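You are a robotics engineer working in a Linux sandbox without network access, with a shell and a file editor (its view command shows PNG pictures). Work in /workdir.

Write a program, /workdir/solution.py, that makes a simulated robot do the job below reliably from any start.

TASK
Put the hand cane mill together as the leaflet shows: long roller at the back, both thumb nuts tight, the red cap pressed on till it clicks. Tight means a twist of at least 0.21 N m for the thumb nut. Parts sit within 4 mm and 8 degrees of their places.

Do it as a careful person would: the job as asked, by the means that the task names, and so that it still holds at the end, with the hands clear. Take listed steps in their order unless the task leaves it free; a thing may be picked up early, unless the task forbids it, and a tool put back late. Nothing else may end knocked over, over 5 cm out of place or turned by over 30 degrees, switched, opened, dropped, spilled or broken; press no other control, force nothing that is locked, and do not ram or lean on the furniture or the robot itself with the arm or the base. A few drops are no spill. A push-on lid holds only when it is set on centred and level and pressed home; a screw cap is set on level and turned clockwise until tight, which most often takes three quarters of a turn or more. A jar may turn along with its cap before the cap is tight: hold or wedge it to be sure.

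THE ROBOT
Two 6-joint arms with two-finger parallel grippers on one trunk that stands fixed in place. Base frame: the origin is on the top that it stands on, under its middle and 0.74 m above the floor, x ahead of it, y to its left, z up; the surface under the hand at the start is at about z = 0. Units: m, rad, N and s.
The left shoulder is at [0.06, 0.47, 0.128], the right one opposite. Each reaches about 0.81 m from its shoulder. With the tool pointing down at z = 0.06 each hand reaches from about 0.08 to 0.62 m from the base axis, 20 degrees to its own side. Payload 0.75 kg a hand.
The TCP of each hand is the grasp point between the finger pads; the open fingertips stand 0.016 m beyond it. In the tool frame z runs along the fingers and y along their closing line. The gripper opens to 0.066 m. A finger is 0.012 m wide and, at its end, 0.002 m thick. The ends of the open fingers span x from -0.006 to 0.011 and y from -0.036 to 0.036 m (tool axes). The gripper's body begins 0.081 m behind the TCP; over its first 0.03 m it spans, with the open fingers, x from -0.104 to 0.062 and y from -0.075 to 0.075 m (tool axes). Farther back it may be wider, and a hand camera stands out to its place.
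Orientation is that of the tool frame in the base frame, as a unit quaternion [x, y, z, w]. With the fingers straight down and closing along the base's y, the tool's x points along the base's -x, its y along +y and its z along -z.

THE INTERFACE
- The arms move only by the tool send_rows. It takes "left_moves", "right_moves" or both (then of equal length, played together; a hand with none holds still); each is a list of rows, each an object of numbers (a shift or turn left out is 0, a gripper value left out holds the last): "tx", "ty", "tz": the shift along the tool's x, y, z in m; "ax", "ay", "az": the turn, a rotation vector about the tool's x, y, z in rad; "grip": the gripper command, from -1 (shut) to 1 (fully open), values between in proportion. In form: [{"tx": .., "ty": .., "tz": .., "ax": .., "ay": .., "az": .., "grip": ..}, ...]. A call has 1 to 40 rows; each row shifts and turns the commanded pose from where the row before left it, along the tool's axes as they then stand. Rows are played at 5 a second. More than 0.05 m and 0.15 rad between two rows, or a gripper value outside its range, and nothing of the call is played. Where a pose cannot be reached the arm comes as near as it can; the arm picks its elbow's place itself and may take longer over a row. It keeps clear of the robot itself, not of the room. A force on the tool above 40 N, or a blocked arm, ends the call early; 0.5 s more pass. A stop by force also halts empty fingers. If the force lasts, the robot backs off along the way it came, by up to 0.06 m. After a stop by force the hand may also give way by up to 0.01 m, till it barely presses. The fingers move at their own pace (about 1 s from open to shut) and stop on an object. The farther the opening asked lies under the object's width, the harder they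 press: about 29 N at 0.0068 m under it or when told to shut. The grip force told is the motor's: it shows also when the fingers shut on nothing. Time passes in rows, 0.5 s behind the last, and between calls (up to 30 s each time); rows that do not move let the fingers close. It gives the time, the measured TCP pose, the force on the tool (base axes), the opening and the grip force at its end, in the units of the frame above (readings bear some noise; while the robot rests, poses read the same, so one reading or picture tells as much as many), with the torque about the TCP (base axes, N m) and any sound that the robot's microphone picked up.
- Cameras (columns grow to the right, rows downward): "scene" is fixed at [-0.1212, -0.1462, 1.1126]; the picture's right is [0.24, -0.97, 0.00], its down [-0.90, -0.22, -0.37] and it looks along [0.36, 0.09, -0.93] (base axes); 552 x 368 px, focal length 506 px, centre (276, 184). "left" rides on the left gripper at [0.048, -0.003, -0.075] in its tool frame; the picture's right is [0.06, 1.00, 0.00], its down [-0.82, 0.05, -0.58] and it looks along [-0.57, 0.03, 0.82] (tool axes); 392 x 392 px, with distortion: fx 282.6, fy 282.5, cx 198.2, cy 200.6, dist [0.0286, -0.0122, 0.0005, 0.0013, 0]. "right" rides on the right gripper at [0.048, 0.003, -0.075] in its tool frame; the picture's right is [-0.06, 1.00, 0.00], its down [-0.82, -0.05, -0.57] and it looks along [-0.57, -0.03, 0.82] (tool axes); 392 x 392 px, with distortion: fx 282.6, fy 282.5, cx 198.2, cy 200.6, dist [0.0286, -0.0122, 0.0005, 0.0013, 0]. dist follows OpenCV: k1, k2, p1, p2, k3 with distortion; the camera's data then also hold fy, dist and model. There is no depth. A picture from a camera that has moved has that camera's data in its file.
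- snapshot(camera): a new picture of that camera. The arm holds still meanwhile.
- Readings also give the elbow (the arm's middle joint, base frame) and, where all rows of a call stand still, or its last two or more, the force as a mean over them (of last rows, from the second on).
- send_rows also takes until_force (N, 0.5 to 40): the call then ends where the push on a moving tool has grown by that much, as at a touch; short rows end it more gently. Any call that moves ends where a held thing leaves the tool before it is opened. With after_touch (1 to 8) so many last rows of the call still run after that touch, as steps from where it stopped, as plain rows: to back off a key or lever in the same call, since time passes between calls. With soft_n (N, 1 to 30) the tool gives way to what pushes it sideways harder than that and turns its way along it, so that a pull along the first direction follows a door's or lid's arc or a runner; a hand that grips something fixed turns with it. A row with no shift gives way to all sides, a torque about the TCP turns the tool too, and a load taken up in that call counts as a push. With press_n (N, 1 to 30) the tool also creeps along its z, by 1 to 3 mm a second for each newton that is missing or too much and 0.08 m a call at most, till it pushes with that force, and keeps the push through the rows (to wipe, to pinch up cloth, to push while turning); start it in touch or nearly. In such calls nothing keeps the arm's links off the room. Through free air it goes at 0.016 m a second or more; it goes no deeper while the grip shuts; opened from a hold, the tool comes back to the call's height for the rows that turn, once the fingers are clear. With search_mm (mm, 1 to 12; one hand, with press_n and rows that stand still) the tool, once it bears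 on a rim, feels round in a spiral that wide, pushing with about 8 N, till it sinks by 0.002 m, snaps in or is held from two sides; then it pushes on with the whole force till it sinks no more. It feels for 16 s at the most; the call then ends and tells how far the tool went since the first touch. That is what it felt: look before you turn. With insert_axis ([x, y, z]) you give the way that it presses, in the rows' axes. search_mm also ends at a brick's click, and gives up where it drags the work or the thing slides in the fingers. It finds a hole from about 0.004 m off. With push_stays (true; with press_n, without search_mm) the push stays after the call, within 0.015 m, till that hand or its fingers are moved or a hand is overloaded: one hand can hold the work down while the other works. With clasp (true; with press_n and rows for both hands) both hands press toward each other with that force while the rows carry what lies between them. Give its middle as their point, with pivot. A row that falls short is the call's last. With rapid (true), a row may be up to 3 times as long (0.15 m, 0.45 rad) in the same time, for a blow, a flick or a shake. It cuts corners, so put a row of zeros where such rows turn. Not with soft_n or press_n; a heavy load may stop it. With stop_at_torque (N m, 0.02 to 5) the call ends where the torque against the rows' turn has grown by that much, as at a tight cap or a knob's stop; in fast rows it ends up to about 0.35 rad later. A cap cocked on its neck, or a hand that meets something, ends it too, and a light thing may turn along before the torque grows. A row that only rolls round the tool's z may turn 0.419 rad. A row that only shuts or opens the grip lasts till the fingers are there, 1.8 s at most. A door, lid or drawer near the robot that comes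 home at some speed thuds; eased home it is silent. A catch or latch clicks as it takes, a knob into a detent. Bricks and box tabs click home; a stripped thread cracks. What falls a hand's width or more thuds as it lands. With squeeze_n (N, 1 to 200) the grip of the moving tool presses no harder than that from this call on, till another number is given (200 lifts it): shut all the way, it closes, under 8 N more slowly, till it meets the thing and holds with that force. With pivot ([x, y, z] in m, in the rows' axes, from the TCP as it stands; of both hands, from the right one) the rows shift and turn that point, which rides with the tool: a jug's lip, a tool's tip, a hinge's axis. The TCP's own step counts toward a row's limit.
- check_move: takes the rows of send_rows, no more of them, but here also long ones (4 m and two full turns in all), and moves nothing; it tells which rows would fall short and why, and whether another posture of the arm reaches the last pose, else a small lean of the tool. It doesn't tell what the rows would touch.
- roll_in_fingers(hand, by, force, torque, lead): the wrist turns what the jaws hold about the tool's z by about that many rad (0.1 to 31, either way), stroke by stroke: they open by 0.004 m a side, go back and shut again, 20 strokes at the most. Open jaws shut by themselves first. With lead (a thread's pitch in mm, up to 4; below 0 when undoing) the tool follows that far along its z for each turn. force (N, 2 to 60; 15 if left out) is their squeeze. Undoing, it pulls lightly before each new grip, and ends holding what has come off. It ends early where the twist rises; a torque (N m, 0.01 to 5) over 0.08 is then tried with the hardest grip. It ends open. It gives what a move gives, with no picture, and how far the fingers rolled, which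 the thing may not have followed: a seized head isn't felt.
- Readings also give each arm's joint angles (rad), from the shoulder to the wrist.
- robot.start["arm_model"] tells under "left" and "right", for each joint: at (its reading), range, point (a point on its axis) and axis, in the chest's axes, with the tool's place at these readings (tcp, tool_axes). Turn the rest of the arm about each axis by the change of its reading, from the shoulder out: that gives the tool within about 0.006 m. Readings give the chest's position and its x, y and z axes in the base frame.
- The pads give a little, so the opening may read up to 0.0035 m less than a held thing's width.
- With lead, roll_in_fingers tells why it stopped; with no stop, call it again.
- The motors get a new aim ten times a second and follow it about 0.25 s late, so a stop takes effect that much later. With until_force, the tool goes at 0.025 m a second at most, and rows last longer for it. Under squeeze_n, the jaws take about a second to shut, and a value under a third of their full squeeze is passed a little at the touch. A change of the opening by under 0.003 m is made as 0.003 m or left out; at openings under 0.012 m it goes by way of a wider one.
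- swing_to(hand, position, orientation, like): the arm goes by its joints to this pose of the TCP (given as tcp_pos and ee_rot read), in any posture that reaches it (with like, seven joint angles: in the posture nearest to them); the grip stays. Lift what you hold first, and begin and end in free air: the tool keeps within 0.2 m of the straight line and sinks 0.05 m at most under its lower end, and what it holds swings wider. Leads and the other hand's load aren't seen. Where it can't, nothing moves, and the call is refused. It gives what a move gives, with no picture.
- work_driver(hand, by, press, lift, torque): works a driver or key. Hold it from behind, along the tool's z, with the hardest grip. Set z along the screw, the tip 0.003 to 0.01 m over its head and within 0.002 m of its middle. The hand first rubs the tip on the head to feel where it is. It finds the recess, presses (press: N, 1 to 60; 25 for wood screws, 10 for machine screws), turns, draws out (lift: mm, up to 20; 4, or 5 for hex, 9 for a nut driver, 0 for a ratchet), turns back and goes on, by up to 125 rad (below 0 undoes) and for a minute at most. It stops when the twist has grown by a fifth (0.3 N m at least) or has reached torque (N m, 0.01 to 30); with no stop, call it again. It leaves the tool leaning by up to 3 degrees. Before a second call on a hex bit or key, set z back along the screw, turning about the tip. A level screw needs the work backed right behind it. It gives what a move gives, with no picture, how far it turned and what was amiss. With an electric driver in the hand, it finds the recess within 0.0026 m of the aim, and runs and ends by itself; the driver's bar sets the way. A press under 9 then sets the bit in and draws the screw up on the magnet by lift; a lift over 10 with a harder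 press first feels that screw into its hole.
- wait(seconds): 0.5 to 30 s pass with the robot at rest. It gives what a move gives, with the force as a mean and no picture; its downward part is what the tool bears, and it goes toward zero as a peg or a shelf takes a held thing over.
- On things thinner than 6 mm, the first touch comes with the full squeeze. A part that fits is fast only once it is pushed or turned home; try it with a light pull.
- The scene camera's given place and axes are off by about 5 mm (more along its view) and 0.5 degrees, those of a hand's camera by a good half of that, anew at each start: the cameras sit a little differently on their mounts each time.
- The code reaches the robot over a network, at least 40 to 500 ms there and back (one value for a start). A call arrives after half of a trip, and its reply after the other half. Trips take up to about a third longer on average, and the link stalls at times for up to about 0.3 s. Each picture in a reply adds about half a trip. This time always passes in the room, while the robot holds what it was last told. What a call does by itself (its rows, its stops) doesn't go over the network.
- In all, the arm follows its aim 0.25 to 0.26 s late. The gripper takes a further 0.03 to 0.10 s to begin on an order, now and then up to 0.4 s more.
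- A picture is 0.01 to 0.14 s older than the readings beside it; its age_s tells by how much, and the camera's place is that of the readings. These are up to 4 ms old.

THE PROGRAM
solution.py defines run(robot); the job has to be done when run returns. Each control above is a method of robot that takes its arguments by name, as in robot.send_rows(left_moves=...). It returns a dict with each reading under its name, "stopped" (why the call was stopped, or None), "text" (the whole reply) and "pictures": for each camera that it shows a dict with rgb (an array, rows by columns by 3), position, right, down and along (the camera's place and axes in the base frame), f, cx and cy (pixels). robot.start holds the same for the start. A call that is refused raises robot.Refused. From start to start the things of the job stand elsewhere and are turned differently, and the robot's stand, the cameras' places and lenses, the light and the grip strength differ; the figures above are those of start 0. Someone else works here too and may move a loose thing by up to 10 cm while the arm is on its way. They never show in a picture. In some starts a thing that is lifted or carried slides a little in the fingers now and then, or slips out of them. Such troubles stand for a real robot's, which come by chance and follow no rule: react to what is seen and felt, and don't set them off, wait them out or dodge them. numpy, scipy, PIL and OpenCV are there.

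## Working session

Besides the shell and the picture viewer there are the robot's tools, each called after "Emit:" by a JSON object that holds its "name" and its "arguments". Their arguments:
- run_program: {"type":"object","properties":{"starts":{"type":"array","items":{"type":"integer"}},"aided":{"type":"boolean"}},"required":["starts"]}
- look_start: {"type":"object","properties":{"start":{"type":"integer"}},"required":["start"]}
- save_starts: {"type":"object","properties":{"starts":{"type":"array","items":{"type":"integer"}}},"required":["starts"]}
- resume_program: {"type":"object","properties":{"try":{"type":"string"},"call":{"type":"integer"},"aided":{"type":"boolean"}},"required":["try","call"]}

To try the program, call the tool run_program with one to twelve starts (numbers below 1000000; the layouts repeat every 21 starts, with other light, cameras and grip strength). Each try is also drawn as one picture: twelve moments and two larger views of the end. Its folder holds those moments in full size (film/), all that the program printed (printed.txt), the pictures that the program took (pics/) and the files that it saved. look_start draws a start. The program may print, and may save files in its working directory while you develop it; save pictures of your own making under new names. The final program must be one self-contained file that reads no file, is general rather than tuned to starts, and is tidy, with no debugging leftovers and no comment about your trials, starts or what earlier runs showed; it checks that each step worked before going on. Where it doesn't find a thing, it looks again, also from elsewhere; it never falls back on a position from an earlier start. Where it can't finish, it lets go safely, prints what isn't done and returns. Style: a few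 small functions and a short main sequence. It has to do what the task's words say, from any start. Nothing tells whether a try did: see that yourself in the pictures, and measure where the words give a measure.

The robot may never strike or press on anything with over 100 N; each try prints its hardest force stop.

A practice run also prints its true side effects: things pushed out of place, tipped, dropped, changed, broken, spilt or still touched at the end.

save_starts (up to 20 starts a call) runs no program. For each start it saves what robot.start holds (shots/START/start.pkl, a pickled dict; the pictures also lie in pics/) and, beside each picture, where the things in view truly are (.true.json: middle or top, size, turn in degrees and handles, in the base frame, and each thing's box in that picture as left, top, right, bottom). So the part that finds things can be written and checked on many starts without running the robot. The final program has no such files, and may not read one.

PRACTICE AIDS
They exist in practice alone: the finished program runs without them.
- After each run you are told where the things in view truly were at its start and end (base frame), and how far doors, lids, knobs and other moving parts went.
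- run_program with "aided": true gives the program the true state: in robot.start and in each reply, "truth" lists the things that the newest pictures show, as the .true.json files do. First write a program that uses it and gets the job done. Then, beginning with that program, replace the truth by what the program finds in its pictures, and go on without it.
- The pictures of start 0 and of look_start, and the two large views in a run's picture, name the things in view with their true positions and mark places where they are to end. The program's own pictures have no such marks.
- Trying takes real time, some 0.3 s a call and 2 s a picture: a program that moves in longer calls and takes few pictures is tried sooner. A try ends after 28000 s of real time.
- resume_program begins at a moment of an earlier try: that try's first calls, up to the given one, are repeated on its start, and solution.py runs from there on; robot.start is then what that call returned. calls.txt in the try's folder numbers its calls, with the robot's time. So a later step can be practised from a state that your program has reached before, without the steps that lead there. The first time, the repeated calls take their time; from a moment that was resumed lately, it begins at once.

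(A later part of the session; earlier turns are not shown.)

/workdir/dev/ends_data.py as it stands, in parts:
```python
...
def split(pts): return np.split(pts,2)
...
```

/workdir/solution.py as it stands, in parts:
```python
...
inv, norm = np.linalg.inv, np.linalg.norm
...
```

Emit:
{"name": "run_program", "arguments": {"starts": [97,98,99,100,101,102,103,104,105,106]}}

```text
start 97: the program ran to its end; ended at 2260 s after 1146 calls; force stops 0; side effects: none; picture: runs/055_start97/film.png
truly, at the start (base frame, m): mill foot middle [0.134, -0.182, 0.061], turned 9.0 degrees; bush middle [0.129, -0.014, 0.011], turned 124.0 degrees; long roller middle [0.522, 0.12, 0.022], turned 92.0 degrees; drive gear middle [0.34, -0.227, 0.012], turned 87.0 degrees; bush middle [0.2, 0.149, 0.011], turned 19.0 degrees; short roller middle [0.469, 0.311, 0.022], turned 177.0 degrees; gear middle [0.248, -0.364, 0.008], turned 100.0 degrees; bush middle [0.25, 0.236, 0.011], turned 120.0 degrees; short roller middle [0.273, 0.085, 0.052], turned -50.0 degrees; gear middle [0.215, -0.587, 0.008], turned 35.0 degrees; spacer middle [0.184, -0.001, 0.034], turned -38.0 degrees; spacer middle [0.117, 0.189, 0.034], turned -78.0 degrees; strainer cup middle [0.083, 0.141, 0.015], turned -13.0 degrees; bearing plate middle [0.373, -0.444, 0.018], turned -105.0 degrees; crank middle [0.183, -0.388, 0.032], turned -90.0 degrees; thumb nut middle [0.109, -0.342, 0.008], turned -103.0 degrees
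truly, at the end (base frame, m): mill foot middle [0.134, -0.182, 0.061], turned 9.0 degrees; long roller middle [0.13, -0.15, 0.091], turned -80.0 degrees; drive gear middle [0.13, -0.15, 0.122], turned -171.0 degrees; short roller middle [0.172, -0.167, 0.073], turned 173.0 degrees; gear middle [0.173, -0.167, 0.117], turned 84.0 degrees; short roller middle [0.094, -0.18, 0.073], turned -5.0 degrees; gear middle [0.094, -0.179, 0.117], turned 84.0 degrees; strainer cup middle [0.139, -0.205, 0.031], turned -59.0 degrees; bearing plate middle [0.132, -0.162, 0.103], turned 9.0 degrees; crank middle [0.124, -0.114, 0.164], turned 99.0 degrees; thumb nut middle [0.235, -0.146, 0.115], turned -113.0 degrees; thumb nut middle [0.027, -0.18, 0.115], turned -71.0 degrees; crank cap middle [0.13, -0.15, 0.159], turned -132.0 degrees; plate rest middle [0.372, -0.444, 0.007], turned -105.0 degrees
Trouble with the bush: the bush is not where it should be.
Trouble with the long roller: the left arm stopped short.
The mill is put together.

start 98: the program ran to its end; ended at 2860 s after 1263 calls; force stops 0; side effects: none; picture: runs/055_start98/film.png
truly, at the start (base frame, m): mill foot middle [0.246, -0.123, 0.061], turned 90.0 degrees; bush middle [0.389, -0.073, 0.011], turned -75.0 degrees; long roller middle [0.502, 0.165, 0.07], turned 150.0 degrees; drive gear middle [0.286, -0.315, 0.012], turned -90.0 degrees; bush middle [0.507, 0.245, 0.011], turned 71.0 degrees; short roller middle [0.326, 0.297, 0.052], turned -170.0 degrees; gear middle [0.438, -0.183, 0.008], turned -66.0 degrees; bush middle [0.214, 0.069, 0.011], turned -115.0 degrees; short roller middle [0.458, -0.058, 0.052], turned -79.0 degrees; gear middle [0.17, -0.608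, 0.008], turned 131.0 degrees; spacer middle [0.397, 0.0, 0.034], turned -136.0 degrees; spacer middle [0.099, 0.014, 0.034], turned -4.0 degrees; strainer cup middle [0.217, 0.326, 0.015], turned -56.0 degrees; bearing plate middle [0.436, -0.448, 0.018], turned -95.0 degrees; crank middle [0.284, -0.479, 0.032], turned -14.0 degrees; thumb nut middle [0.114, -0.233, 0.008], turned 147.0 degrees
truly, at the end (base frame, m): mill foot middle [0.246, -0.123, 0.061], turned 90.0 degrees; long roller middle [0.216, -0.123, 0.091], turned 90.0 degrees; drive gear middle [0.217, -0.123, 0.122], turned -90.0 degrees; short roller middle [0.24, -0.163, 0.073], turned 106.0 degrees; gear middle [0.239, -0.083, 0.117], turned -15.0 degrees; gear middle [0.24, -0.162, 0.117], turned -74.0 degrees; strainer cup middle [0.272, -0.124, 0.031], turned -71.0 degrees; bearing plate middle [0.227, -0.124, 0.103], turned 91.0 degrees; crank middle [0.179, -0.123, 0.164], turned 180.0 degrees; thumb nut middle [0.228, -0.228, 0.115], turned 155.0 degrees; thumb nut middle [0.226, -0.018, 0.115], turned 175.0 degrees; crank cap middle [0.216, -0.123, 0.159], turned -122.0 degrees; plate rest middle [0.435, -0.448, 0.007], turned -95.0 degrees
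Trouble with the bush: the bush has shifted too far in the fingers.
Trouble with the bush: the left arm stopped short.
Trouble with the bush: the bush does not go in.
Trouble with the bush: the bush is not where it should be.
The mill is put together.

start 99: the program ran to its end; ended at 2218 s after 1010 calls; force stops 0; side effects: none; picture: runs/055_start99/film.png
truly, at the start (base frame, m): mill foot middle [0.234, 0.077, 0.061], turned -105.0 degrees; bush middle [0.176, 0.269, 0.011], turned 60.0 degrees; long roller middle [0.501, 0.346, 0.07], turned -22.0 degrees; drive gear middle [0.101, -0.27, 0.012], turned 90.0 degrees; bush middle [0.421, 0.002, 0.011], turned 151.0 degrees; short roller middle [0.343, 0.505, 0.052], turned -121.0 degrees; gear middle [0.228, -0.355, 0.008], turned 98.0 degrees; bush middle [0.446, 0.062, 0.011], turned 76.0 degrees; short roller middle [0.382, 0.226, 0.059], turned -94.0 degrees; gear middle [0.214, -0.477, 0.008], turned 154.0 degrees; spacer middle [0.441, 0.158, 0.034], turned -140.0 degrees; spacer middle [0.322, 0.419, 0.034], turned 82.0 degrees; strainer cup middle [0.041, 0.264, 0.015], turned 94.0 degrees; bearing plate middle [0.418, -0.298, 0.018], turned -77.0 degrees; crank middle [0.225, -0.238, 0.032], turned 162.0 degrees; thumb nut middle [0.235, -0.133, 0.008], turned -90.0 degrees
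truly, at the end (base frame, m): mill foot middle [0.233, 0.078, 0.061], turned -105.0 degrees; drive gear middle [0.263, 0.071, 0.122], turned 76.0 degrees; short roller middle [0.251, 0.115, 0.073], turned -149.0 degrees; gear middle [0.231, 0.038, 0.117], turned 120.0 degrees; short roller middle [0.23, 0.038, 0.073], turned -150.0 degrees; gear middle [0.251, 0.115, 0.117], turned 31.0 degrees; strainer cup middle [0.21, 0.084, 0.031], turned 141.0 degrees; bearing plate middle [0.252, 0.073, 0.103], turned -105.0 degrees; crank middle [0.3, 0.061, 0.164], turned -14.0 degrees; thumb nut middle [0.225, -0.028, 0.115], turned -84.0 degrees; thumb nut middle [0.278, 0.175, 0.115], turned -56.0 degrees; crank cap middle [0.263, 0.07, 0.159], turned 88.0 degrees; roller block middle [0.387, 0.305, 0.013], turned -94.0 degrees; plate rest middle [0.418, -0.298, 0.007], turned -77.0 degrees
The mill is put together.

start 100: the program ran to its end; ended at 2119 s after 1008 calls; force stops 0; side effects: none; picture: runs/055_start100/film.png
truly, at the start (base frame, m): mill foot middle [0.168, -0.124, 0.061], turned -89.0 degrees; bush middle [0.102, 0.234, 0.011], turned -84.0 degrees; long roller middle [0.503, 0.219, 0.07], turned 16.0 degrees; drive gear middle [0.328, -0.124, 0.012], turned -7.0 degrees; bush middle [0.113, 0.061, 0.011], turned -35.0 degrees; short roller middle [0.476, 0.33, 0.052], turned -110.0 degrees; gear middle [0.411, -0.112, 0.008], turned -173.0 degrees; bush middle [0.179, 0.107, 0.011], turned 137.0 degrees; short roller middle [0.507, 0.152, 0.052], turned 86.0 degrees; spacer middle [0.437, 0.025, 0.034], turned -81.0 degrees; spacer middle [0.307, 0.003, 0.034], turned -67.0 degrees; strainer cup middle [0.296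, 0.347, 0.015], turned -155.0 degrees; bearing plate middle [0.403, -0.461, 0.018], turned -90.0 degrees; crank middle [0.016, -0.292, 0.032], turned 1.0 degrees; thumb nut middle [0.386, -0.238, 0.008], turned -70.0 degrees; thumb nut middle [0.256, -0.342, 0.008], turned -150.0 degrees
truly, at the end (base frame, m): mill foot middle [0.168, -0.124, 0.061], turned -89.0 degrees; drive gear middle [0.198, -0.123, 0.122], turned -1.0 degrees; short roller middle [0.175, -0.083, 0.073], turned -164.0 degrees; gear middle [0.175, -0.084, 0.117], turned -74.0 degrees; short roller middle [0.176, -0.164, 0.073], turned 16.0 degrees; gear middle [0.176, -0.163, 0.117], turned -164.0 degrees; strainer cup middle [0.144, -0.125, 0.031], turned -171.0 degrees; bearing plate middle [0.187, -0.124, 0.103], turned -90.0 degrees; crank middle [0.235, -0.123, 0.164], turned 0.0 degrees; thumb nut middle [0.188, -0.229, 0.115], turned -49.0 degrees; thumb nut middle [0.186, -0.019, 0.115], turned -113.0 degrees; crank cap middle [0.198, -0.123, 0.159], turned -153.0 degrees; plate rest middle [0.403, -0.461, 0.007], turned -90.0 degrees
Trouble with the bush: the bush is not where it should be.
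The mill is put together.

start 101: the program ran to its end; ended at 2057 s after 1085 calls; force stops 0; side effects: none; picture: runs/055_start101/film.png
truly, at the start (base frame, m): mill foot middle [0.381, 0.024, 0.061], turned 78.0 degrees; bush middle [0.078, 0.178, 0.011], turned -82.0 degrees; long roller middle [0.481, 0.417, 0.07], turned -10.0 degrees; drive gear middle [0.11, -0.213, 0.012], turned -41.0 degrees; bush middle [0.239, -0.003, 0.011], turned -14.0 degrees; short roller middle [0.29, 0.426, 0.052], turned 9.0 degrees; gear middle [0.24, -0.244, 0.008], turned -135.0 degrees; bush middle [0.471, 0.242, 0.011], turned -68.0 degrees; short roller middle [0.518, 0.33, 0.052], turned 44.0 degrees; gear middle [0.182, -0.342, 0.008], turned -132.0 degrees; spacer middle [0.169, 0.118, 0.034], turned -14.0 degrees; spacer middle [0.239, 0.535, 0.034], turned -52.0 degrees; strainer cup middle [0.193, 0.182, 0.015], turned 177.0 degrees; bearing plate middle [0.438, -0.305, 0.018], turned -84.0 degrees; crank middle [0.241, -0.48, 0.032], turned -118.0 degrees; thumb nut middle [0.241, -0.126, 0.008], turned 159.0 degrees
truly, at the end (base frame, m): mill foot middle [0.381, 0.024, 0.061], turned 78.0 degrees; long roller middle [0.351, 0.031, 0.091], turned -103.0 degrees; drive gear middle [0.351, 0.031, 0.122], turned -12.0 degrees; short roller middle [0.365, -0.013, 0.073], turned -57.0 degrees; gear middle [0.364, -0.013, 0.117], turned -58.0 degrees; short roller middle [0.382, 0.065, 0.073], turned -58.0 degrees; gear middle [0.382, 0.065, 0.117], turned 32.0 degrees; spacer middle [0.34, -0.075, 0.064], turned -45.0 degrees; strainer cup middle [0.406, 0.017, 0.031], turned -153.0 degrees; bearing plate middle [0.363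, 0.029, 0.103], turned 78.0 degrees; crank middle [0.315, 0.04, 0.164], turned 167.0 degrees; thumb nut middle [0.34, -0.075, 0.115], turned -10.0 degrees; thumb nut middle [0.384, 0.131, 0.115], turned 155.0 degrees; crank cap middle [0.351, 0.031, 0.159], turned 92.0 degrees; roller block middle [0.4, 0.33, 0.013], turned -90.0 degrees; plate rest middle [0.438, -0.305, 0.007], turned -84.0 degrees
The mill is put together.

start 102: the program ran to its end; ended at 2205 s after 1041 calls; force stops 0; side effects: none; picture: runs/055_start102/film.png
truly, at the start (base frame, m): mill foot middle [0.22, 0.06, 0.061], turned 126.0 degrees; bush middle [0.301, -0.129, 0.011], turned -90.0 degrees; long roller middle [0.4, 0.28, 0.077], turned -90.0 degrees; drive gear middle [0.412, -0.149, 0.012], turned -6.0 degrees; bush middle [0.472, 0.451, 0.011], turned 105.0 degrees; short roller middle [0.29, 0.29, 0.052], turned 29.0 degrees; gear middle [0.111, -0.294, 0.008], turned -6.0 degrees; bush middle [0.554, 0.342, 0.011], turned 5.0 degrees; short roller middle [0.524, 0.277, 0.052], turned 156.0 degrees; gear middle [0.192, -0.445, 0.008], turned -102.0 degrees; spacer middle [0.415, -0.002, 0.034], turned -5.0 degrees; spacer middle [0.411, 0.113, 0.034], turned 127.0 degrees; strainer cup middle [0.069, 0.253, 0.015], turned -141.0 degrees; bearing plate middle [0.415, -0.322, 0.018], turned -94.0 degrees; crank middle [0.269, -0.373, 0.032], turned 12.0 degrees; thumb nut middle [0.32, -0.272, 0.008], turned 136.0 degrees
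truly, at the end (base frame, m): mill foot middle [0.22, 0.06, 0.061], turned 126.0 degrees; long roller middle [0.196, 0.043, 0.091], turned -145.0 degrees; drive gear middle [0.196, 0.043, 0.122], turned 35.0 degrees; short roller middle [0.238, 0.024, 0.073], turned 21.0 degrees; gear middle [0.238, 0.024, 0.117], turned -69.0 degrees; short roller middle [0.191, 0.089, 0.073], turned 20.0 degrees; gear middle [0.192, 0.089, 0.117], turned -160.0 degrees; strainer cup middle [0.24, 0.074, 0.031], turned -170.0 degrees; bearing plate middle [0.205, 0.05, 0.103], turned 126.0 degrees; crank middle [0.166, 0.021, 0.164], turned -144.0 degrees; thumb nut middle [0.266, -0.036, 0.115], turned 141.0 degrees; thumb nut middle [0.144, 0.135, 0.115], turned 112.0 degrees; crank cap middle [0.196, 0.043, 0.159], turned 24.0 degrees; plate rest middle [0.414, -0.322, 0.007], turned -94.0 degrees; roller block middle [0.4, 0.28, 0.013], turned -90.0 degrees
The mill is put together.

start 103: the program ran to its end; ended at 2213 s after 1044 calls; force stops 0; side effects: none; picture: runs/055_start103/film.png
truly, at the start (base frame, m): mill foot middle [0.234, 0.118, 0.061], turned 99.0 degrees; bush middle [0.405, -0.038, 0.011], turned -113.0 degrees; long roller middle [0.547, 0.264, 0.07], turned -42.0 degrees; drive gear middle [0.311, -0.448, 0.012], turned 99.0 degrees; bush middle [0.239, 0.489, 0.011], turned 107.0 degrees; short roller middle [0.273, 0.325, 0.022], turned 88.0 degrees; gear middle [0.229, -0.099, 0.008], turned -136.0 degrees; bush middle [0.396, 0.113, 0.011], turned 148.0 degrees; short roller middle [0.459, 0.195, 0.052], turned 51.0 degrees; gear middle [0.498, -0.315, 0.008], turned 153.0 degrees; spacer middle [0.487, 0.361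, 0.034], turned 172.0 degrees; spacer middle [0.45, 0.426, 0.034], turned -17.0 degrees; strainer cup middle [0.105, 0.177, 0.015], turned 141.0 degrees; bearing plate middle [0.39, -0.236, 0.018], turned -76.0 degrees; crank middle [0.187, -0.291, 0.032], turned -87.0 degrees; thumb nut middle [0.217, -0.174, 0.008], turned -129.0 degrees
truly, at the end (base frame, m): mill foot middle [0.234, 0.118, 0.061], turned 99.0 degrees; long roller middle [0.204, 0.114, 0.091], turned -81.0 degrees; drive gear middle [0.204, 0.113, 0.122], turned 99.0 degrees; short roller middle [0.22, 0.156, 0.073], turned 23.0 degrees; gear middle [0.22, 0.156, 0.117], turned -157.0 degrees; gear middle [0.232, 0.078, 0.117], turned -65.0 degrees; strainer cup middle [0.259, 0.122, 0.031], turned -54.0 degrees; bearing plate middle [0.215, 0.116, 0.103], turned 99.0 degrees; crank middle [0.167, 0.108, 0.164], turned -171.0 degrees; thumb nut middle [0.231, 0.012, 0.115], turned 149.0 degrees; thumb nut middle [0.199, 0.219, 0.115], turned 100.0 degrees; crank cap middle [0.204, 0.114, 0.159], turned -27.0 degrees; roller block middle [0.4, 0.28, 0.013], turned -90.0 degrees; plate rest middle [0.39, -0.236, 0.007], turned -76.0 degrees
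Trouble with the cup: the cup is not where it should be.
The mill is put together.

start 104: the program ran to its end; ended at 2308 s after 1182 calls; force stops 0; side effects: none; picture: runs/055_start104/film.png
truly, at the start (base frame, m): mill foot middle [0.191, -0.131, 0.061], turned 83.0 degrees; bush middle [0.423, -0.167, 0.011], turned -5.0 degrees; long roller middle [0.318, 0.116, 0.07], turned -48.0 degrees; drive gear middle [0.351, -0.112, 0.012], turned -165.0 degrees; bush middle [0.22, 0.059, 0.011], turned -5.0 degrees; short roller middle [0.517, 0.237, 0.052], turned -80.0 degrees; gear middle [0.487, -0.375, 0.008], turned 132.0 degrees; bush middle [0.089, 0.054, 0.011], turned -101.0 degrees; short roller middle [0.346, -0.005, 0.052], turned -86.0 degrees; gear middle [0.251, -0.476, 0.008], turned -28.0 degrees; spacer middle [0.341, -0.205, 0.034], turned -84.0 degrees; spacer middle [0.41, -0.036, 0.034], turned -34.0 degrees; strainer cup middle [0.076, 0.111, 0.015], turned -19.0 degrees; bearing plate middle [0.361, -0.359, 0.018], turned -95.0 degrees; crank middle [0.125, -0.638, 0.032], turned 49.0 degrees; thumb nut middle [0.23, -0.349, 0.008], turned -101.0 degrees
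truly, at the end (base frame, m): mill foot middle [0.191, -0.131, 0.061], turned 83.0 degrees; long roller middle [0.161, -0.127, 0.091], turned -97.0 degrees; drive gear middle [0.161, -0.127, 0.122], turned -97.0 degrees; gear middle [0.179, -0.169, 0.117], turned -111.0 degrees; short roller middle [0.178, -0.169, 0.073], turned 68.0 degrees; gear middle [0.189, -0.091, 0.117], turned 9.0 degrees; bearing plate middle [0.172, -0.129, 0.103], turned 83.0 degrees; crank middle [0.123, -0.123, 0.164], turned 173.0 degrees; thumb nut middle [0.184, -0.024, 0.115], turned -65.0 degrees; thumb nut middle [0.16, -0.233, 0.115], turned -32.0 degrees; crank cap middle [0.161, -0.127, 0.159], turned 78.0 degrees; plate rest middle [0.361, -0.359, 0.007], turned -95.0 degrees
Trouble with the bush: the right arm stopped short.
Trouble with the bush: the bush is not where it should be.
Trouble with the bush: the bush has shifted too far in the fingers.
Trouble with the bush: the bush is not where it should be.
Trouble with the short roller: the fingers are not on the flats of the roller.
Trouble with the short roller: the fingers are not on the flats of the roller.
The mill is put together.

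start 105: the program ran to its end; ended at 2316 s after 1065 calls; force stops 0; side effects: none; picture: runs/055_start105/film.png
truly, at the start (base frame, m): mill foot middle [0.211, -0.147, 0.061], turned -79.0 degrees; bush middle [0.204, 0.373, 0.011], turned -154.0 degrees; long roller middle [0.32, 0.212, 0.07], turned -108.0 degrees; bush middle [0.341, 0.033, 0.011], turned -166.0 degrees; short roller middle [0.407, 0.332, 0.052], turned -136.0 degrees; gear middle [0.41, -0.113, 0.008], turned -144.0 degrees; bush middle [0.213, 0.056, 0.011], turned -115.0 degrees; short roller middle [0.428, -0.056, 0.022], turned 0.0 degrees; gear middle [0.274, -0.5, 0.008], turned 49.0 degrees; spacer middle [0.191, 0.112, 0.034], turned 53.0 degrees; spacer middle [0.495, -0.164, 0.034], turned -107.0 degrees; strainer cup middle [0.305, 0.145, 0.015], turned 32.0 degrees; bearing plate middle [0.382, -0.404, 0.018], turned -81.0 degrees; crank middle [0.478, -0.345, 0.032], turned 88.0 degrees; thumb nut middle [0.166, -0.34, 0.008], turned 121.0 degrees; thumb nut middle [0.194, -0.453, 0.008], turned 106.0 degrees
truly, at the end (base frame, m): mill foot middle [0.211, -0.147, 0.061], turned -79.0 degrees; drive gear middle [0.241, -0.14, 0.122], turned -79.0 degrees; short roller middle [0.211, -0.107, 0.073], turned -155.0 degrees; gear middle [0.211, -0.106, 0.117], turned -153.0 degrees; short roller middle [0.225, -0.185, 0.073], turned -34.0 degrees; gear middle [0.225, -0.184, 0.117], turned 146.0 degrees; strainer cup middle [0.187, -0.15, 0.031], turned 2.0 degrees; bearing plate middle [0.23, -0.143, 0.103], turned -79.0 degrees; crank middle [0.278, -0.133, 0.164], turned 12.0 degrees; thumb nut middle [0.21, -0.04, 0.115], turned 143.0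 degrees; thumb nut middle [0.249, -0.247, 0.115], turned 172.0 degrees; crank cap middle [0.241, -0.14, 0.159], turned 134.0 degrees; plate rest middle [0.383, -0.403, 0.007], turned -81.0 degrees
The mill is put together.

start 106: the program ran to its end; ended at 2102 s after 1041 calls; force stops 0; side effects: none; picture: runs/055_start106/film.png
truly, at the start (base frame, m): mill foot middle [0.212, -0.112, 0.061], turned -84.0 degrees; bush middle [0.397, -0.045, 0.011], turned 10.0 degrees; long roller middle [0.461, 0.248, 0.022], turned -90.0 degrees; drive gear middle [0.302, -0.479, 0.012], turned 140.0 degrees; bush middle [0.182, 0.156, 0.011], turned -172.0 degrees; short roller middle [0.442, 0.331, 0.052], turned -112.0 degrees; gear middle [0.384, -0.121, 0.008], turned -29.0 degrees; bush middle [0.264, 0.073, 0.011], turned 95.0 degrees; short roller middle [0.224, 0.205, 0.022], turned -91.0 degrees; gear middle [0.306, -0.666, 0.008], turned 79.0 degrees; spacer middle [0.148, 0.266, 0.034], turned 138.0 degrees; spacer middle [0.423, 0.023, 0.034], turned 89.0 degrees; strainer cup middle [0.07, 0.056, 0.015], turned -153.0 degrees; bearing plate middle [0.434, -0.409, 0.018], turned -95.0 degrees; crank middle [0.122, -0.61, 0.032], turned 62.0 degrees; thumb nut middle [0.187, -0.366, 0.008], turned -159.0 degrees
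truly, at the end (base frame, m): mill foot middle [0.212, -0.112, 0.061], turned -84.0 degrees; drive gear middle [0.243, -0.109, 0.122], turned -85.0 degrees; short roller middle [0.216, -0.072, 0.073], turned -158.0 degrees; gear middle [0.216, -0.072, 0.117], turned 21.0 degrees; short roller middle [0.224, -0.151, 0.073], turned -69.0 degrees; gear middle [0.224, -0.151, 0.117], turned -159.0 degrees; strainer cup middle [0.188, -0.114, 0.031], turned -122.0 degrees; bearing plate middle [0.231, -0.11, 0.103], turned -84.0 degrees; crank middle [0.28, -0.106, 0.164], turned 6.0 degrees; thumb nut middle [0.242, -0.215, 0.115], turned -145.0 degrees; thumb nut middle [0.22, -0.006, 0.115], turned -32.0 degrees; crank cap middle [0.243, -0.109, 0.159], turned -44.0 degrees; plate rest middle [0.434, -0.409, 0.007], turned -95.0 degrees; roller block middle [0.333, 0.224, 0.013], turned -88.0 degrees
The mill is put together.
```

```bash
cd /workdir; cmp solution.py /tmp/built_055.py && echo same; ls runs/055_start104 runs/055_start104/film; ls runs/055_start104/pics | wc -l; cat > /tmp/chk.py <<'EOF'
import numpy as np
D={97:((134,-182,9),'L130,-150,91 D130,-150,122 S172,-167,73 G173,-167,117 S94,-180,73 G94,-179,117 U139,-205,31 P132,-162,103,9 K124,-114,164,99 N235,-146,115 N27,-180,115 C130,-150,159'),
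98:((246,-123,90),'L216,-123,91 D217,-123,122 S240,-163,73 G239,-83,117 G240,-162,117 U272,-124,31 P227,-124,103,91 K179,-123,164,180 N228,-228,115 N226,-18,115 C216,-123,159'),
99:((233,78,-105),'D263,71,122 S251,115,73 G231,38,117 S230,38,73 G251,115,117 U210,84,31 P252,73,103,-105 K300,61,164,-14 N225,-28,115 N278,175,115 C263,70,159'),
100:((168,-124,-89),'D198,-123,122 S175,-83,73 G175,-84,117 S176,-164,73 G176,-163,117 U144,-125,31 P187,-124,103,-90 K235,-123,164,0 N188,-229,115 N186,-19,115 C198,-123,159'),
101:((381,24,78),'L351,31,91 D351,31,122 S365,-13,73 G364,-13,117 S382,65,73 G382,65,117 U406,17,31 P363,29,103,78 K315,40,164,167 N340,-75,115 N384,131,115 C351,31,159'),
102:((220,60,126),'L196,43,91 D196,43,122 S238,24,73 G238,24,117 S191,89,73 G192,89,117 U240,74,31 P205,50,103,126 K166,21,164,-144 N266,-36,115 N144,135,115 C196,43,159'),
103:((234,118,99),'L204,114,91 D204,113,122 S220,156,73 G220,156,117 G232,78,117 U259,122,31 P215,116,103,99 K167,108,164,-171 N231,12,115 N199,219,115 C204,114,159'),
104:((191,-131,83),'L161,-127,91 D161,-127,122 G179,-169,117 S178,-169,73 G189,-91,117 P172,-129,103,83 K123,-123,164,173 N184,-24,115 N160,-233,115 C161,-127,159'),
105:((211,-147,-79),'D241,-140,122 S211,-107,73 G211,-106,117 S225,-185,73 G225,-184,117 U187,-150,31 P230,-143,103,-79 K278,-133,164,12 N210,-40,115 N249,-247,115 C241,-140,159'),
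106:((212,-112,-84),'D243,-109,122 S216,-72,73 G216,-72,117 S224,-151,73 G224,-151,117 U188,-114,31 P231,-110,103,-84 K280,-106,164,6 N242,-215,115 N220,-6,115 C243,-109,159')}
B=[(0,22.6),(-39.85,-.45),(39.85,-.45)]
SEAT=dict(L=B[:1],D=B[:1],C=B[:1],S=B[1:],G=B[1:],U=[(0,-33)],P=[(0,11.4)],K=[(0,22.6+36.65)],N=[(-105.3,11.25),(105.3,11.25)])
for s,((x,y,a),txt) in D.items():
    c,n=np.cos(np.radians(a)),np.sin(np.radians(a)); out=[];ang=[]
    for it in txt.split():
        v=list(map(float,it[1:].split(','))); d=np.array(v[:2])-(x,y); p=np.array([c*d[0]+n*d[1],-n*d[0]+c*d[1]-8])
        out.append((round(min(np.linalg.norm(p-q) for q in SEAT[it[0]]),1),it[0]))
        if len(v)>3: ang.append((v[3]-a-90*(it[0]=='K')+180)%360-180)
    print(s,'worst sideways',max(out),'turns',ang)
EOF
python3 /tmp/chk.py
```

```text
same
runs/055_start104:
calls.txt
film
film.png
pics
printed.txt
solution.py

runs/055_start104/film:
00_0s.png
01_44s.png
02_99s.png
03_208s.png
04_352s.png
05_576s.png
06_797s.png
07_1050s.png
08_1293s.png
09_1596s.png
10_1970s.png
11_2308s.png
520
97 worst sideways (np.float64(2.0), 'U') turns [0.0, 0.0]
98 worst sideways (np.float64(1.8), 'G') turns [1.0, 0.0]
99 worst sideways (np.float64(2.1), 'K') turns [0.0, 1.0]
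100 worst sideways (np.float64(1.1), 'U') turns [-1.0, -1.0]
101 worst sideways (np.float64(2.0), 'K') turns [0.0, -1.0]
102 worst sideways (np.float64(1.9), 'G') turns [0.0, 0.0]
103 worst sideways (np.float64(1.1), 'N') turns [0.0, 0.0]
104 worst sideways (np.float64(1.3), 'K') turns [0.0, 0.0]
105 worst sideways (np.float64(1.9), 'U') turns [0.0, 1.0]
106 worst sideways (np.float64(1.5), 'K') turns [0.0, 0.0]
```

View /workdir/runs/055_start104/film.png

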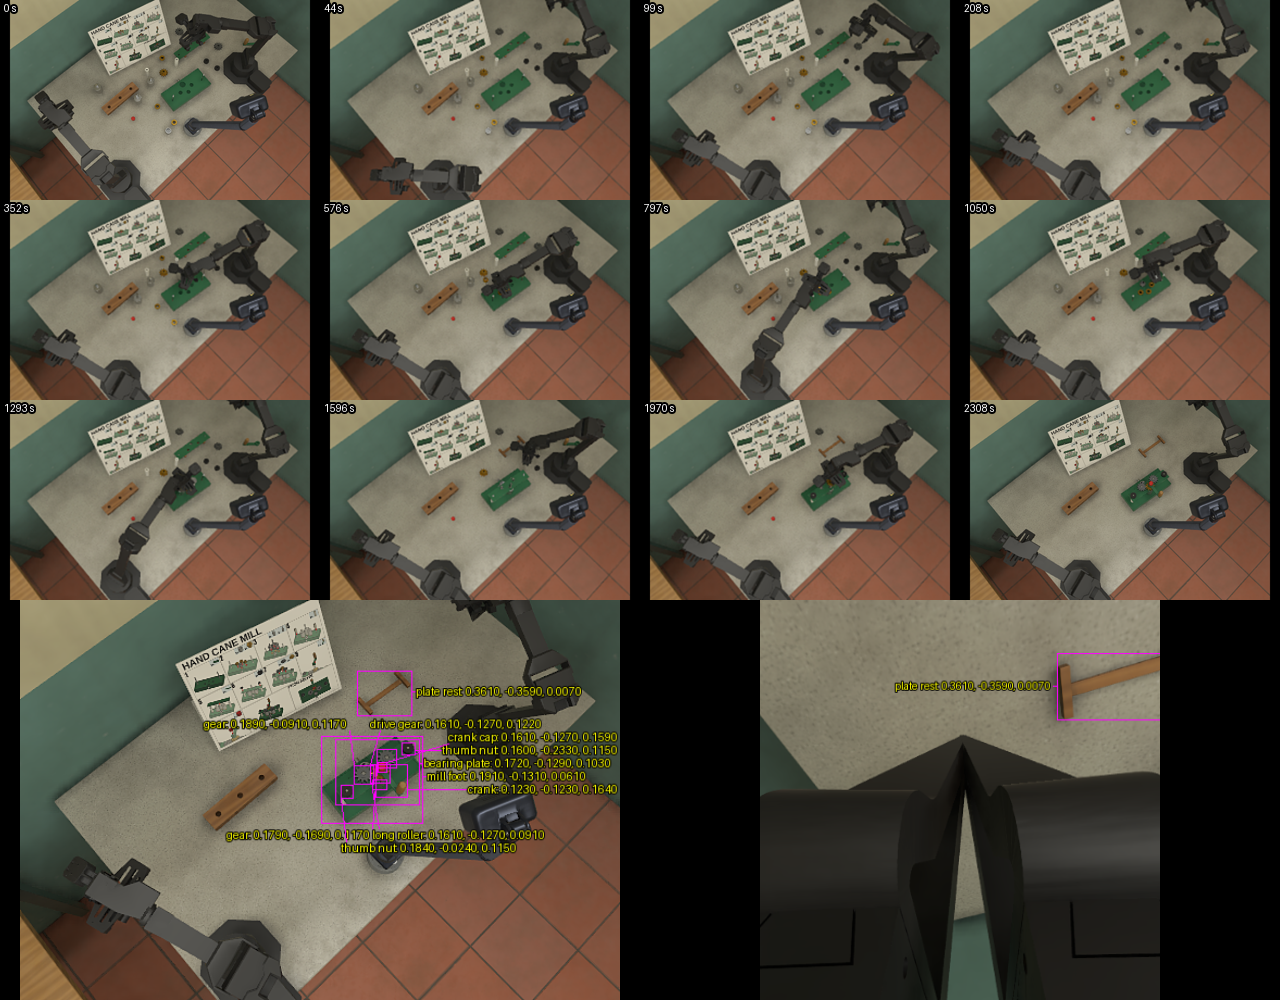

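```bash
cd /workdir; cat dev/idx.py dev/mont.py; ls runs/055_start104/pics | head -8; for s in 97 98 100 103 104; do echo "== $s"; grep -v "snapshot$\|send_rows$" runs/055_start$s/calls.txt | head -30 | tr '\n' ';'; echo; done
```

```text
import sys,glob,os
r='/workdir/runs/'+sys.argv[1]
P=sorted([p for p in glob.glob(r+'/pics/*.png') if not os.path.basename(p).startswith('000_')],key=lambda p:int(os.path.basename(p).split('_')[0]))
C=[l.split() for l in open(r+'/calls.txt')]
S=[c for c in C if c[3]=='snapshot']
if __name__=='__main__':
    from mont import mont
    import cv2
    a,b=int(sys.argv[2]),int(sys.argv[3]); ims=[]
    sc=float(sys.argv[5]) if len(sys.argv)>5 else .8
    print(len(P),len(S))
    for c,p in zip(S,P):
        if a<=int(c[0])<=b:
            im=cv2.imread(p)
            if im.shape[0]==im.shape[1]: im=im[::-1,::-1].copy()
            else: im=cv2.resize(im,(392,261))
            im=cv2.resize(im,None,fx=sc,fy=sc,interpolation=cv2.INTER_CUBIC); cv2.putText(im,f'c{c[0]} {os.path.basename(p)[:-4]}',(4,14),0,0.5,(0,255,255),1); ims.append(im)
    mont(ims,'/tmp/a.png',int(sys.argv[4]) if len(sys.argv)>4 else 5,1.0,flip=False)
import cv2, numpy as np, sys, glob
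def mont(files,out='/tmp/a.png',cols=4,scale=1.0,flip=True):
    ims=[]
    for f in files:
        im=cv2.imread(f) if isinstance(f,str) else f
        if flip and im.shape[0]==im.shape[1]: im=im[::-1,::-1].copy()
        im=cv2.resize(im,None,fx=scale,fy=scale,interpolation=cv2.INTER_CUBIC)
        if isinstance(f,str): cv2.putText(im,f.split('/')[-1][:-4],(4,14),0,0.5,(0,255,255),1)
        ims.append(im)
    H=max(i.shape[0] for i in ims);W=max(i.shape[1] for i in ims)
    ims=[cv2.copyMakeBorder(i,0,H-i.shape[0],0,W-i.shape[1],0) for i in ims]
    while len(ims)%cols: ims.append(ims[0]*0)
    cv2.imwrite(out,np.vstack([np.hstack(ims[i:i+cols]) for i in range(0,len(ims),cols)]))
if __name__=='__main__':
    mont(sys.argv[3:],cols=int(sys.argv[1]),scale=float(sys.argv[2]))
000_left.json
000_left.png
000_right.json
000_right.png
000_scene.json
000_scene.png
001_left.json
001_left.png
== 97
2 0.9 s swing_to;4 1.8 s swing_to;428 932.8 s swing_to;768 1564.6 s swing_to;806 1651.0 s swing_to;880 1767.4 s swing_to;923 1863.1 s swing_to;1144 2251.8 s swing_to;
== 98
2 1.4 s swing_to;4 3.0 s swing_to;244 631.8 s swing_to;913 2115.2 s swing_to;956 2225.7 s swing_to;1004 2306.2 s swing_to;1047 2409.2 s swing_to;1261 2851.1 s swing_to;
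== 100
2 1.2 s swing_to;4 2.5 s swing_to;360 891.8 s swing_to;657 1416.8 s swing_to;700 1512.3 s swing_to;747 1588.8 s swing_to;785 1680.7 s swing_to;1006 2109.9 s swing_to;
== 103
2 1.3 s swing_to;4 2.8 s swing_to;638 1350.1 s swing_to;681 1450.8 s swing_to;728 1556.0 s swing_to;754 1603.1 s swing_to;797 1707.7 s swing_to;1042 2203.9 s swing_to;
== 104
2 0.9 s swing_to;4 1.9 s swing_to;153 374.9 s swing_to;809 1629.5 s swing_to;852 1721.1 s swing_to;920 1833.1 s swing_to;963 1925.4 s swing_to;977 1949.5 s swing_to;1180 2299.3 s swing_to;
```

```bash
cd /workdir; python3 - <<'EOF'
import glob,cv2,numpy as np
ims=[]
for s in range(97,107):
    im=cv2.imread(sorted(glob.glob(f'runs/055_start{s}/film/*.png'))[-1]); im=cv2.resize(im,(600,400)); cv2.putText(im,str(s),(5,25),0,.8,(0,255,255),2); ims.append(im)
ims+=[np.zeros_like(ims[0])]*2
cv2.imwrite('/tmp/ends055.png',np.vstack([np.hstack(ims[i:i+3]) for i in range(0,12,3)]))
EOF
```

```text
(no output)
```

View /tmp/ends055.png

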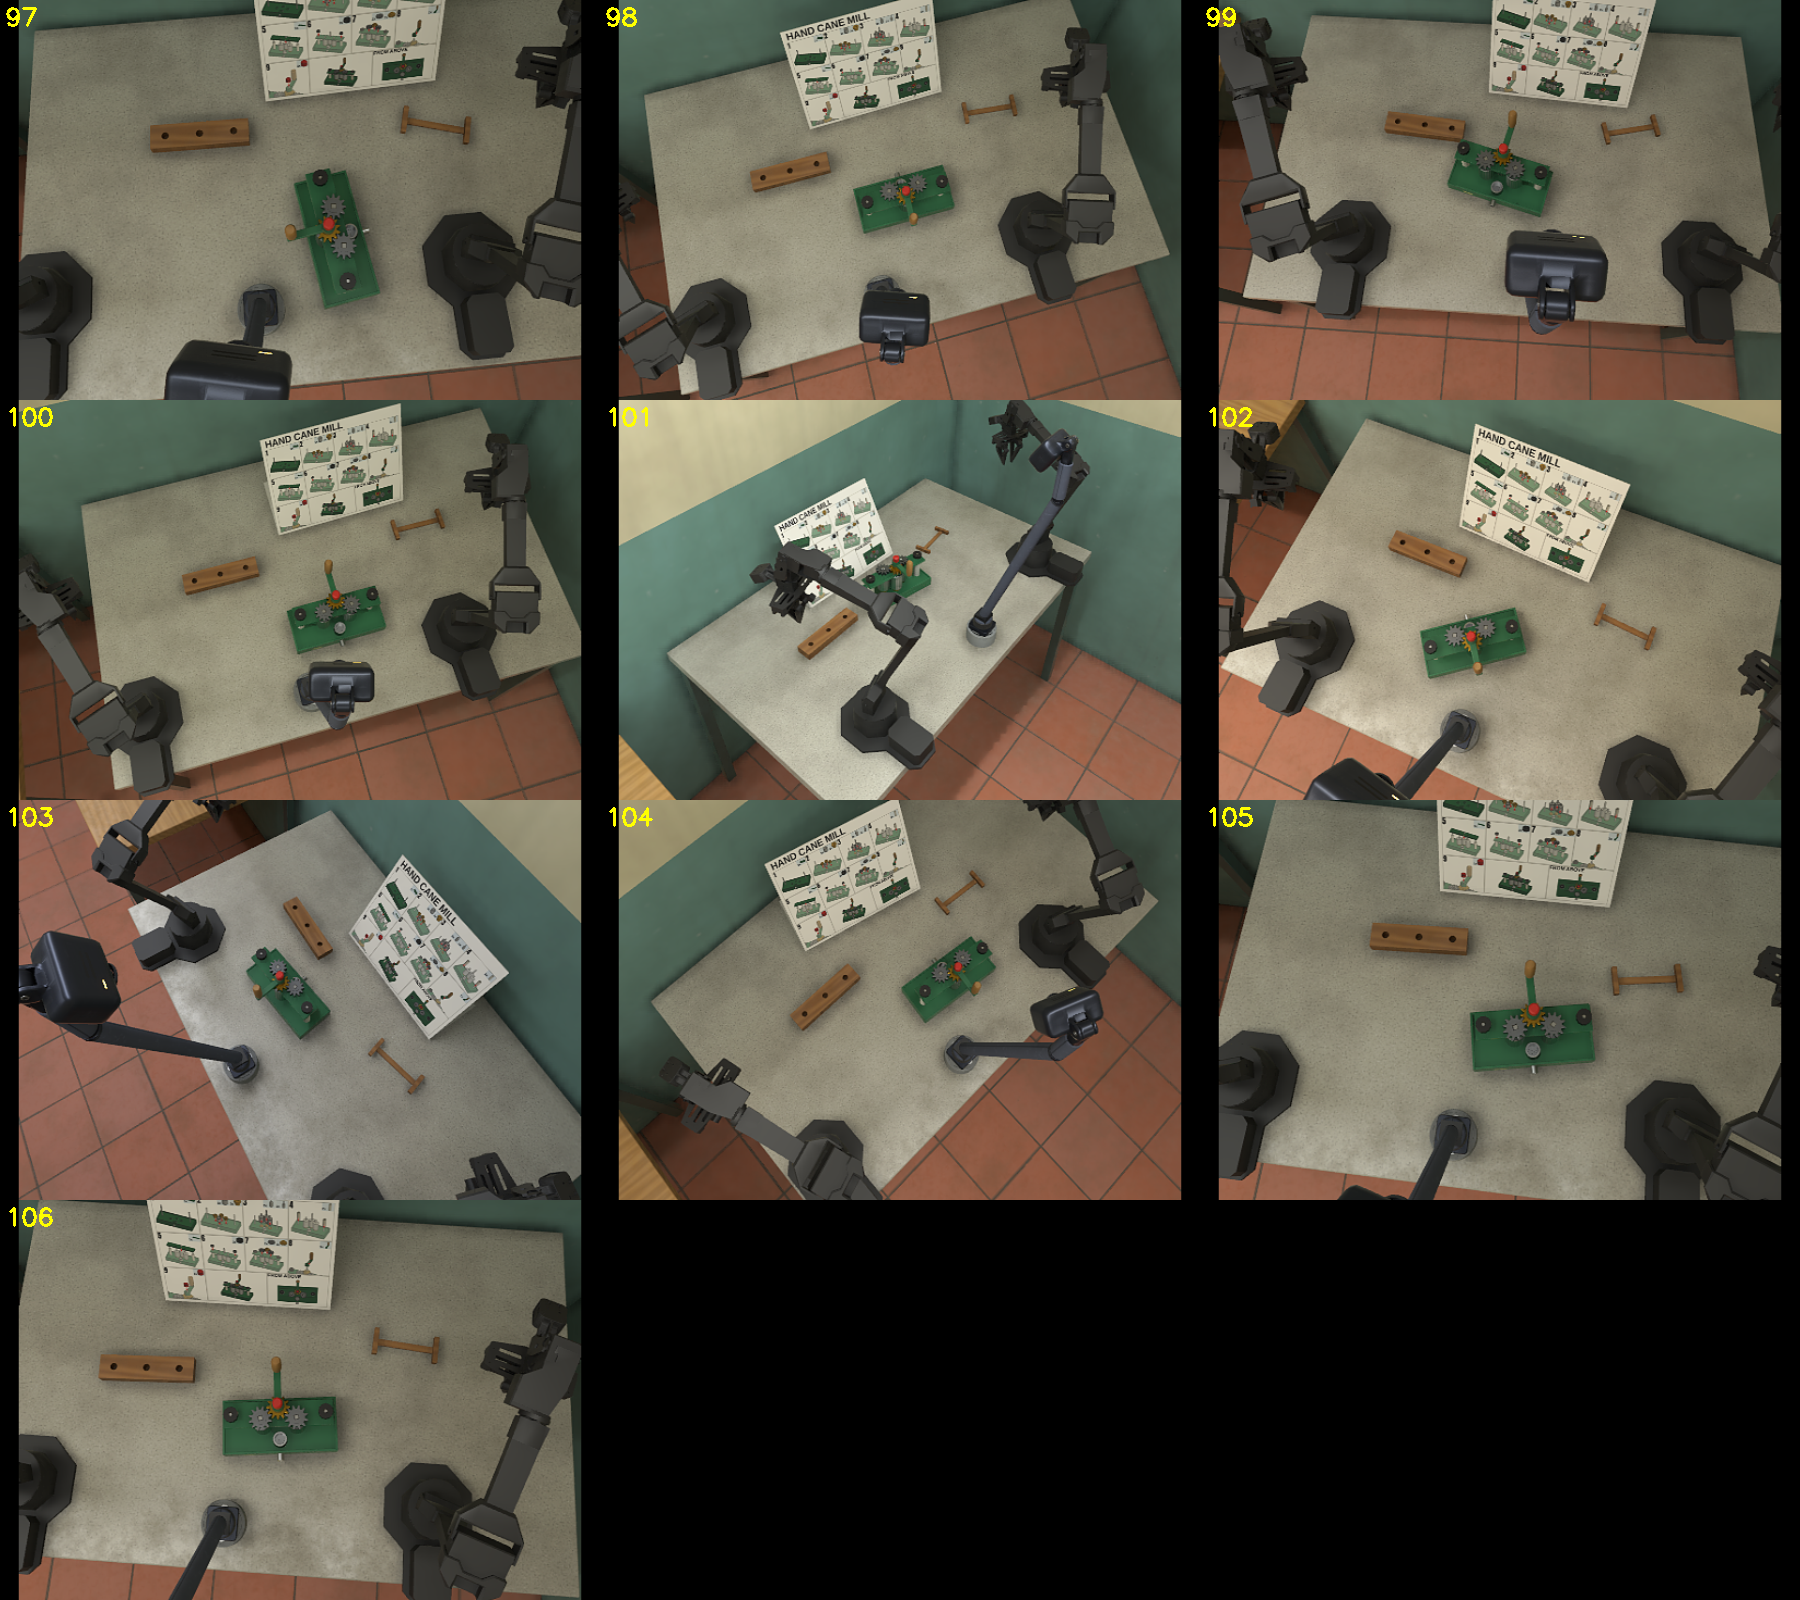

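```bash
cd /workdir/dev; python3 idx.py 055_start98 165 300 10 0.45; cp /tmp/a.png /tmp/m98a.png; python3 idx.py 055_start98 300 520 12 0.38; cp /tmp/a.png /tmp/m98b.png; python3 idx.py 055_start104 130 290 10 0.45; cp /tmp/a.png /tmp/m104.png
```

```text
248 248
248 248
257 257
```

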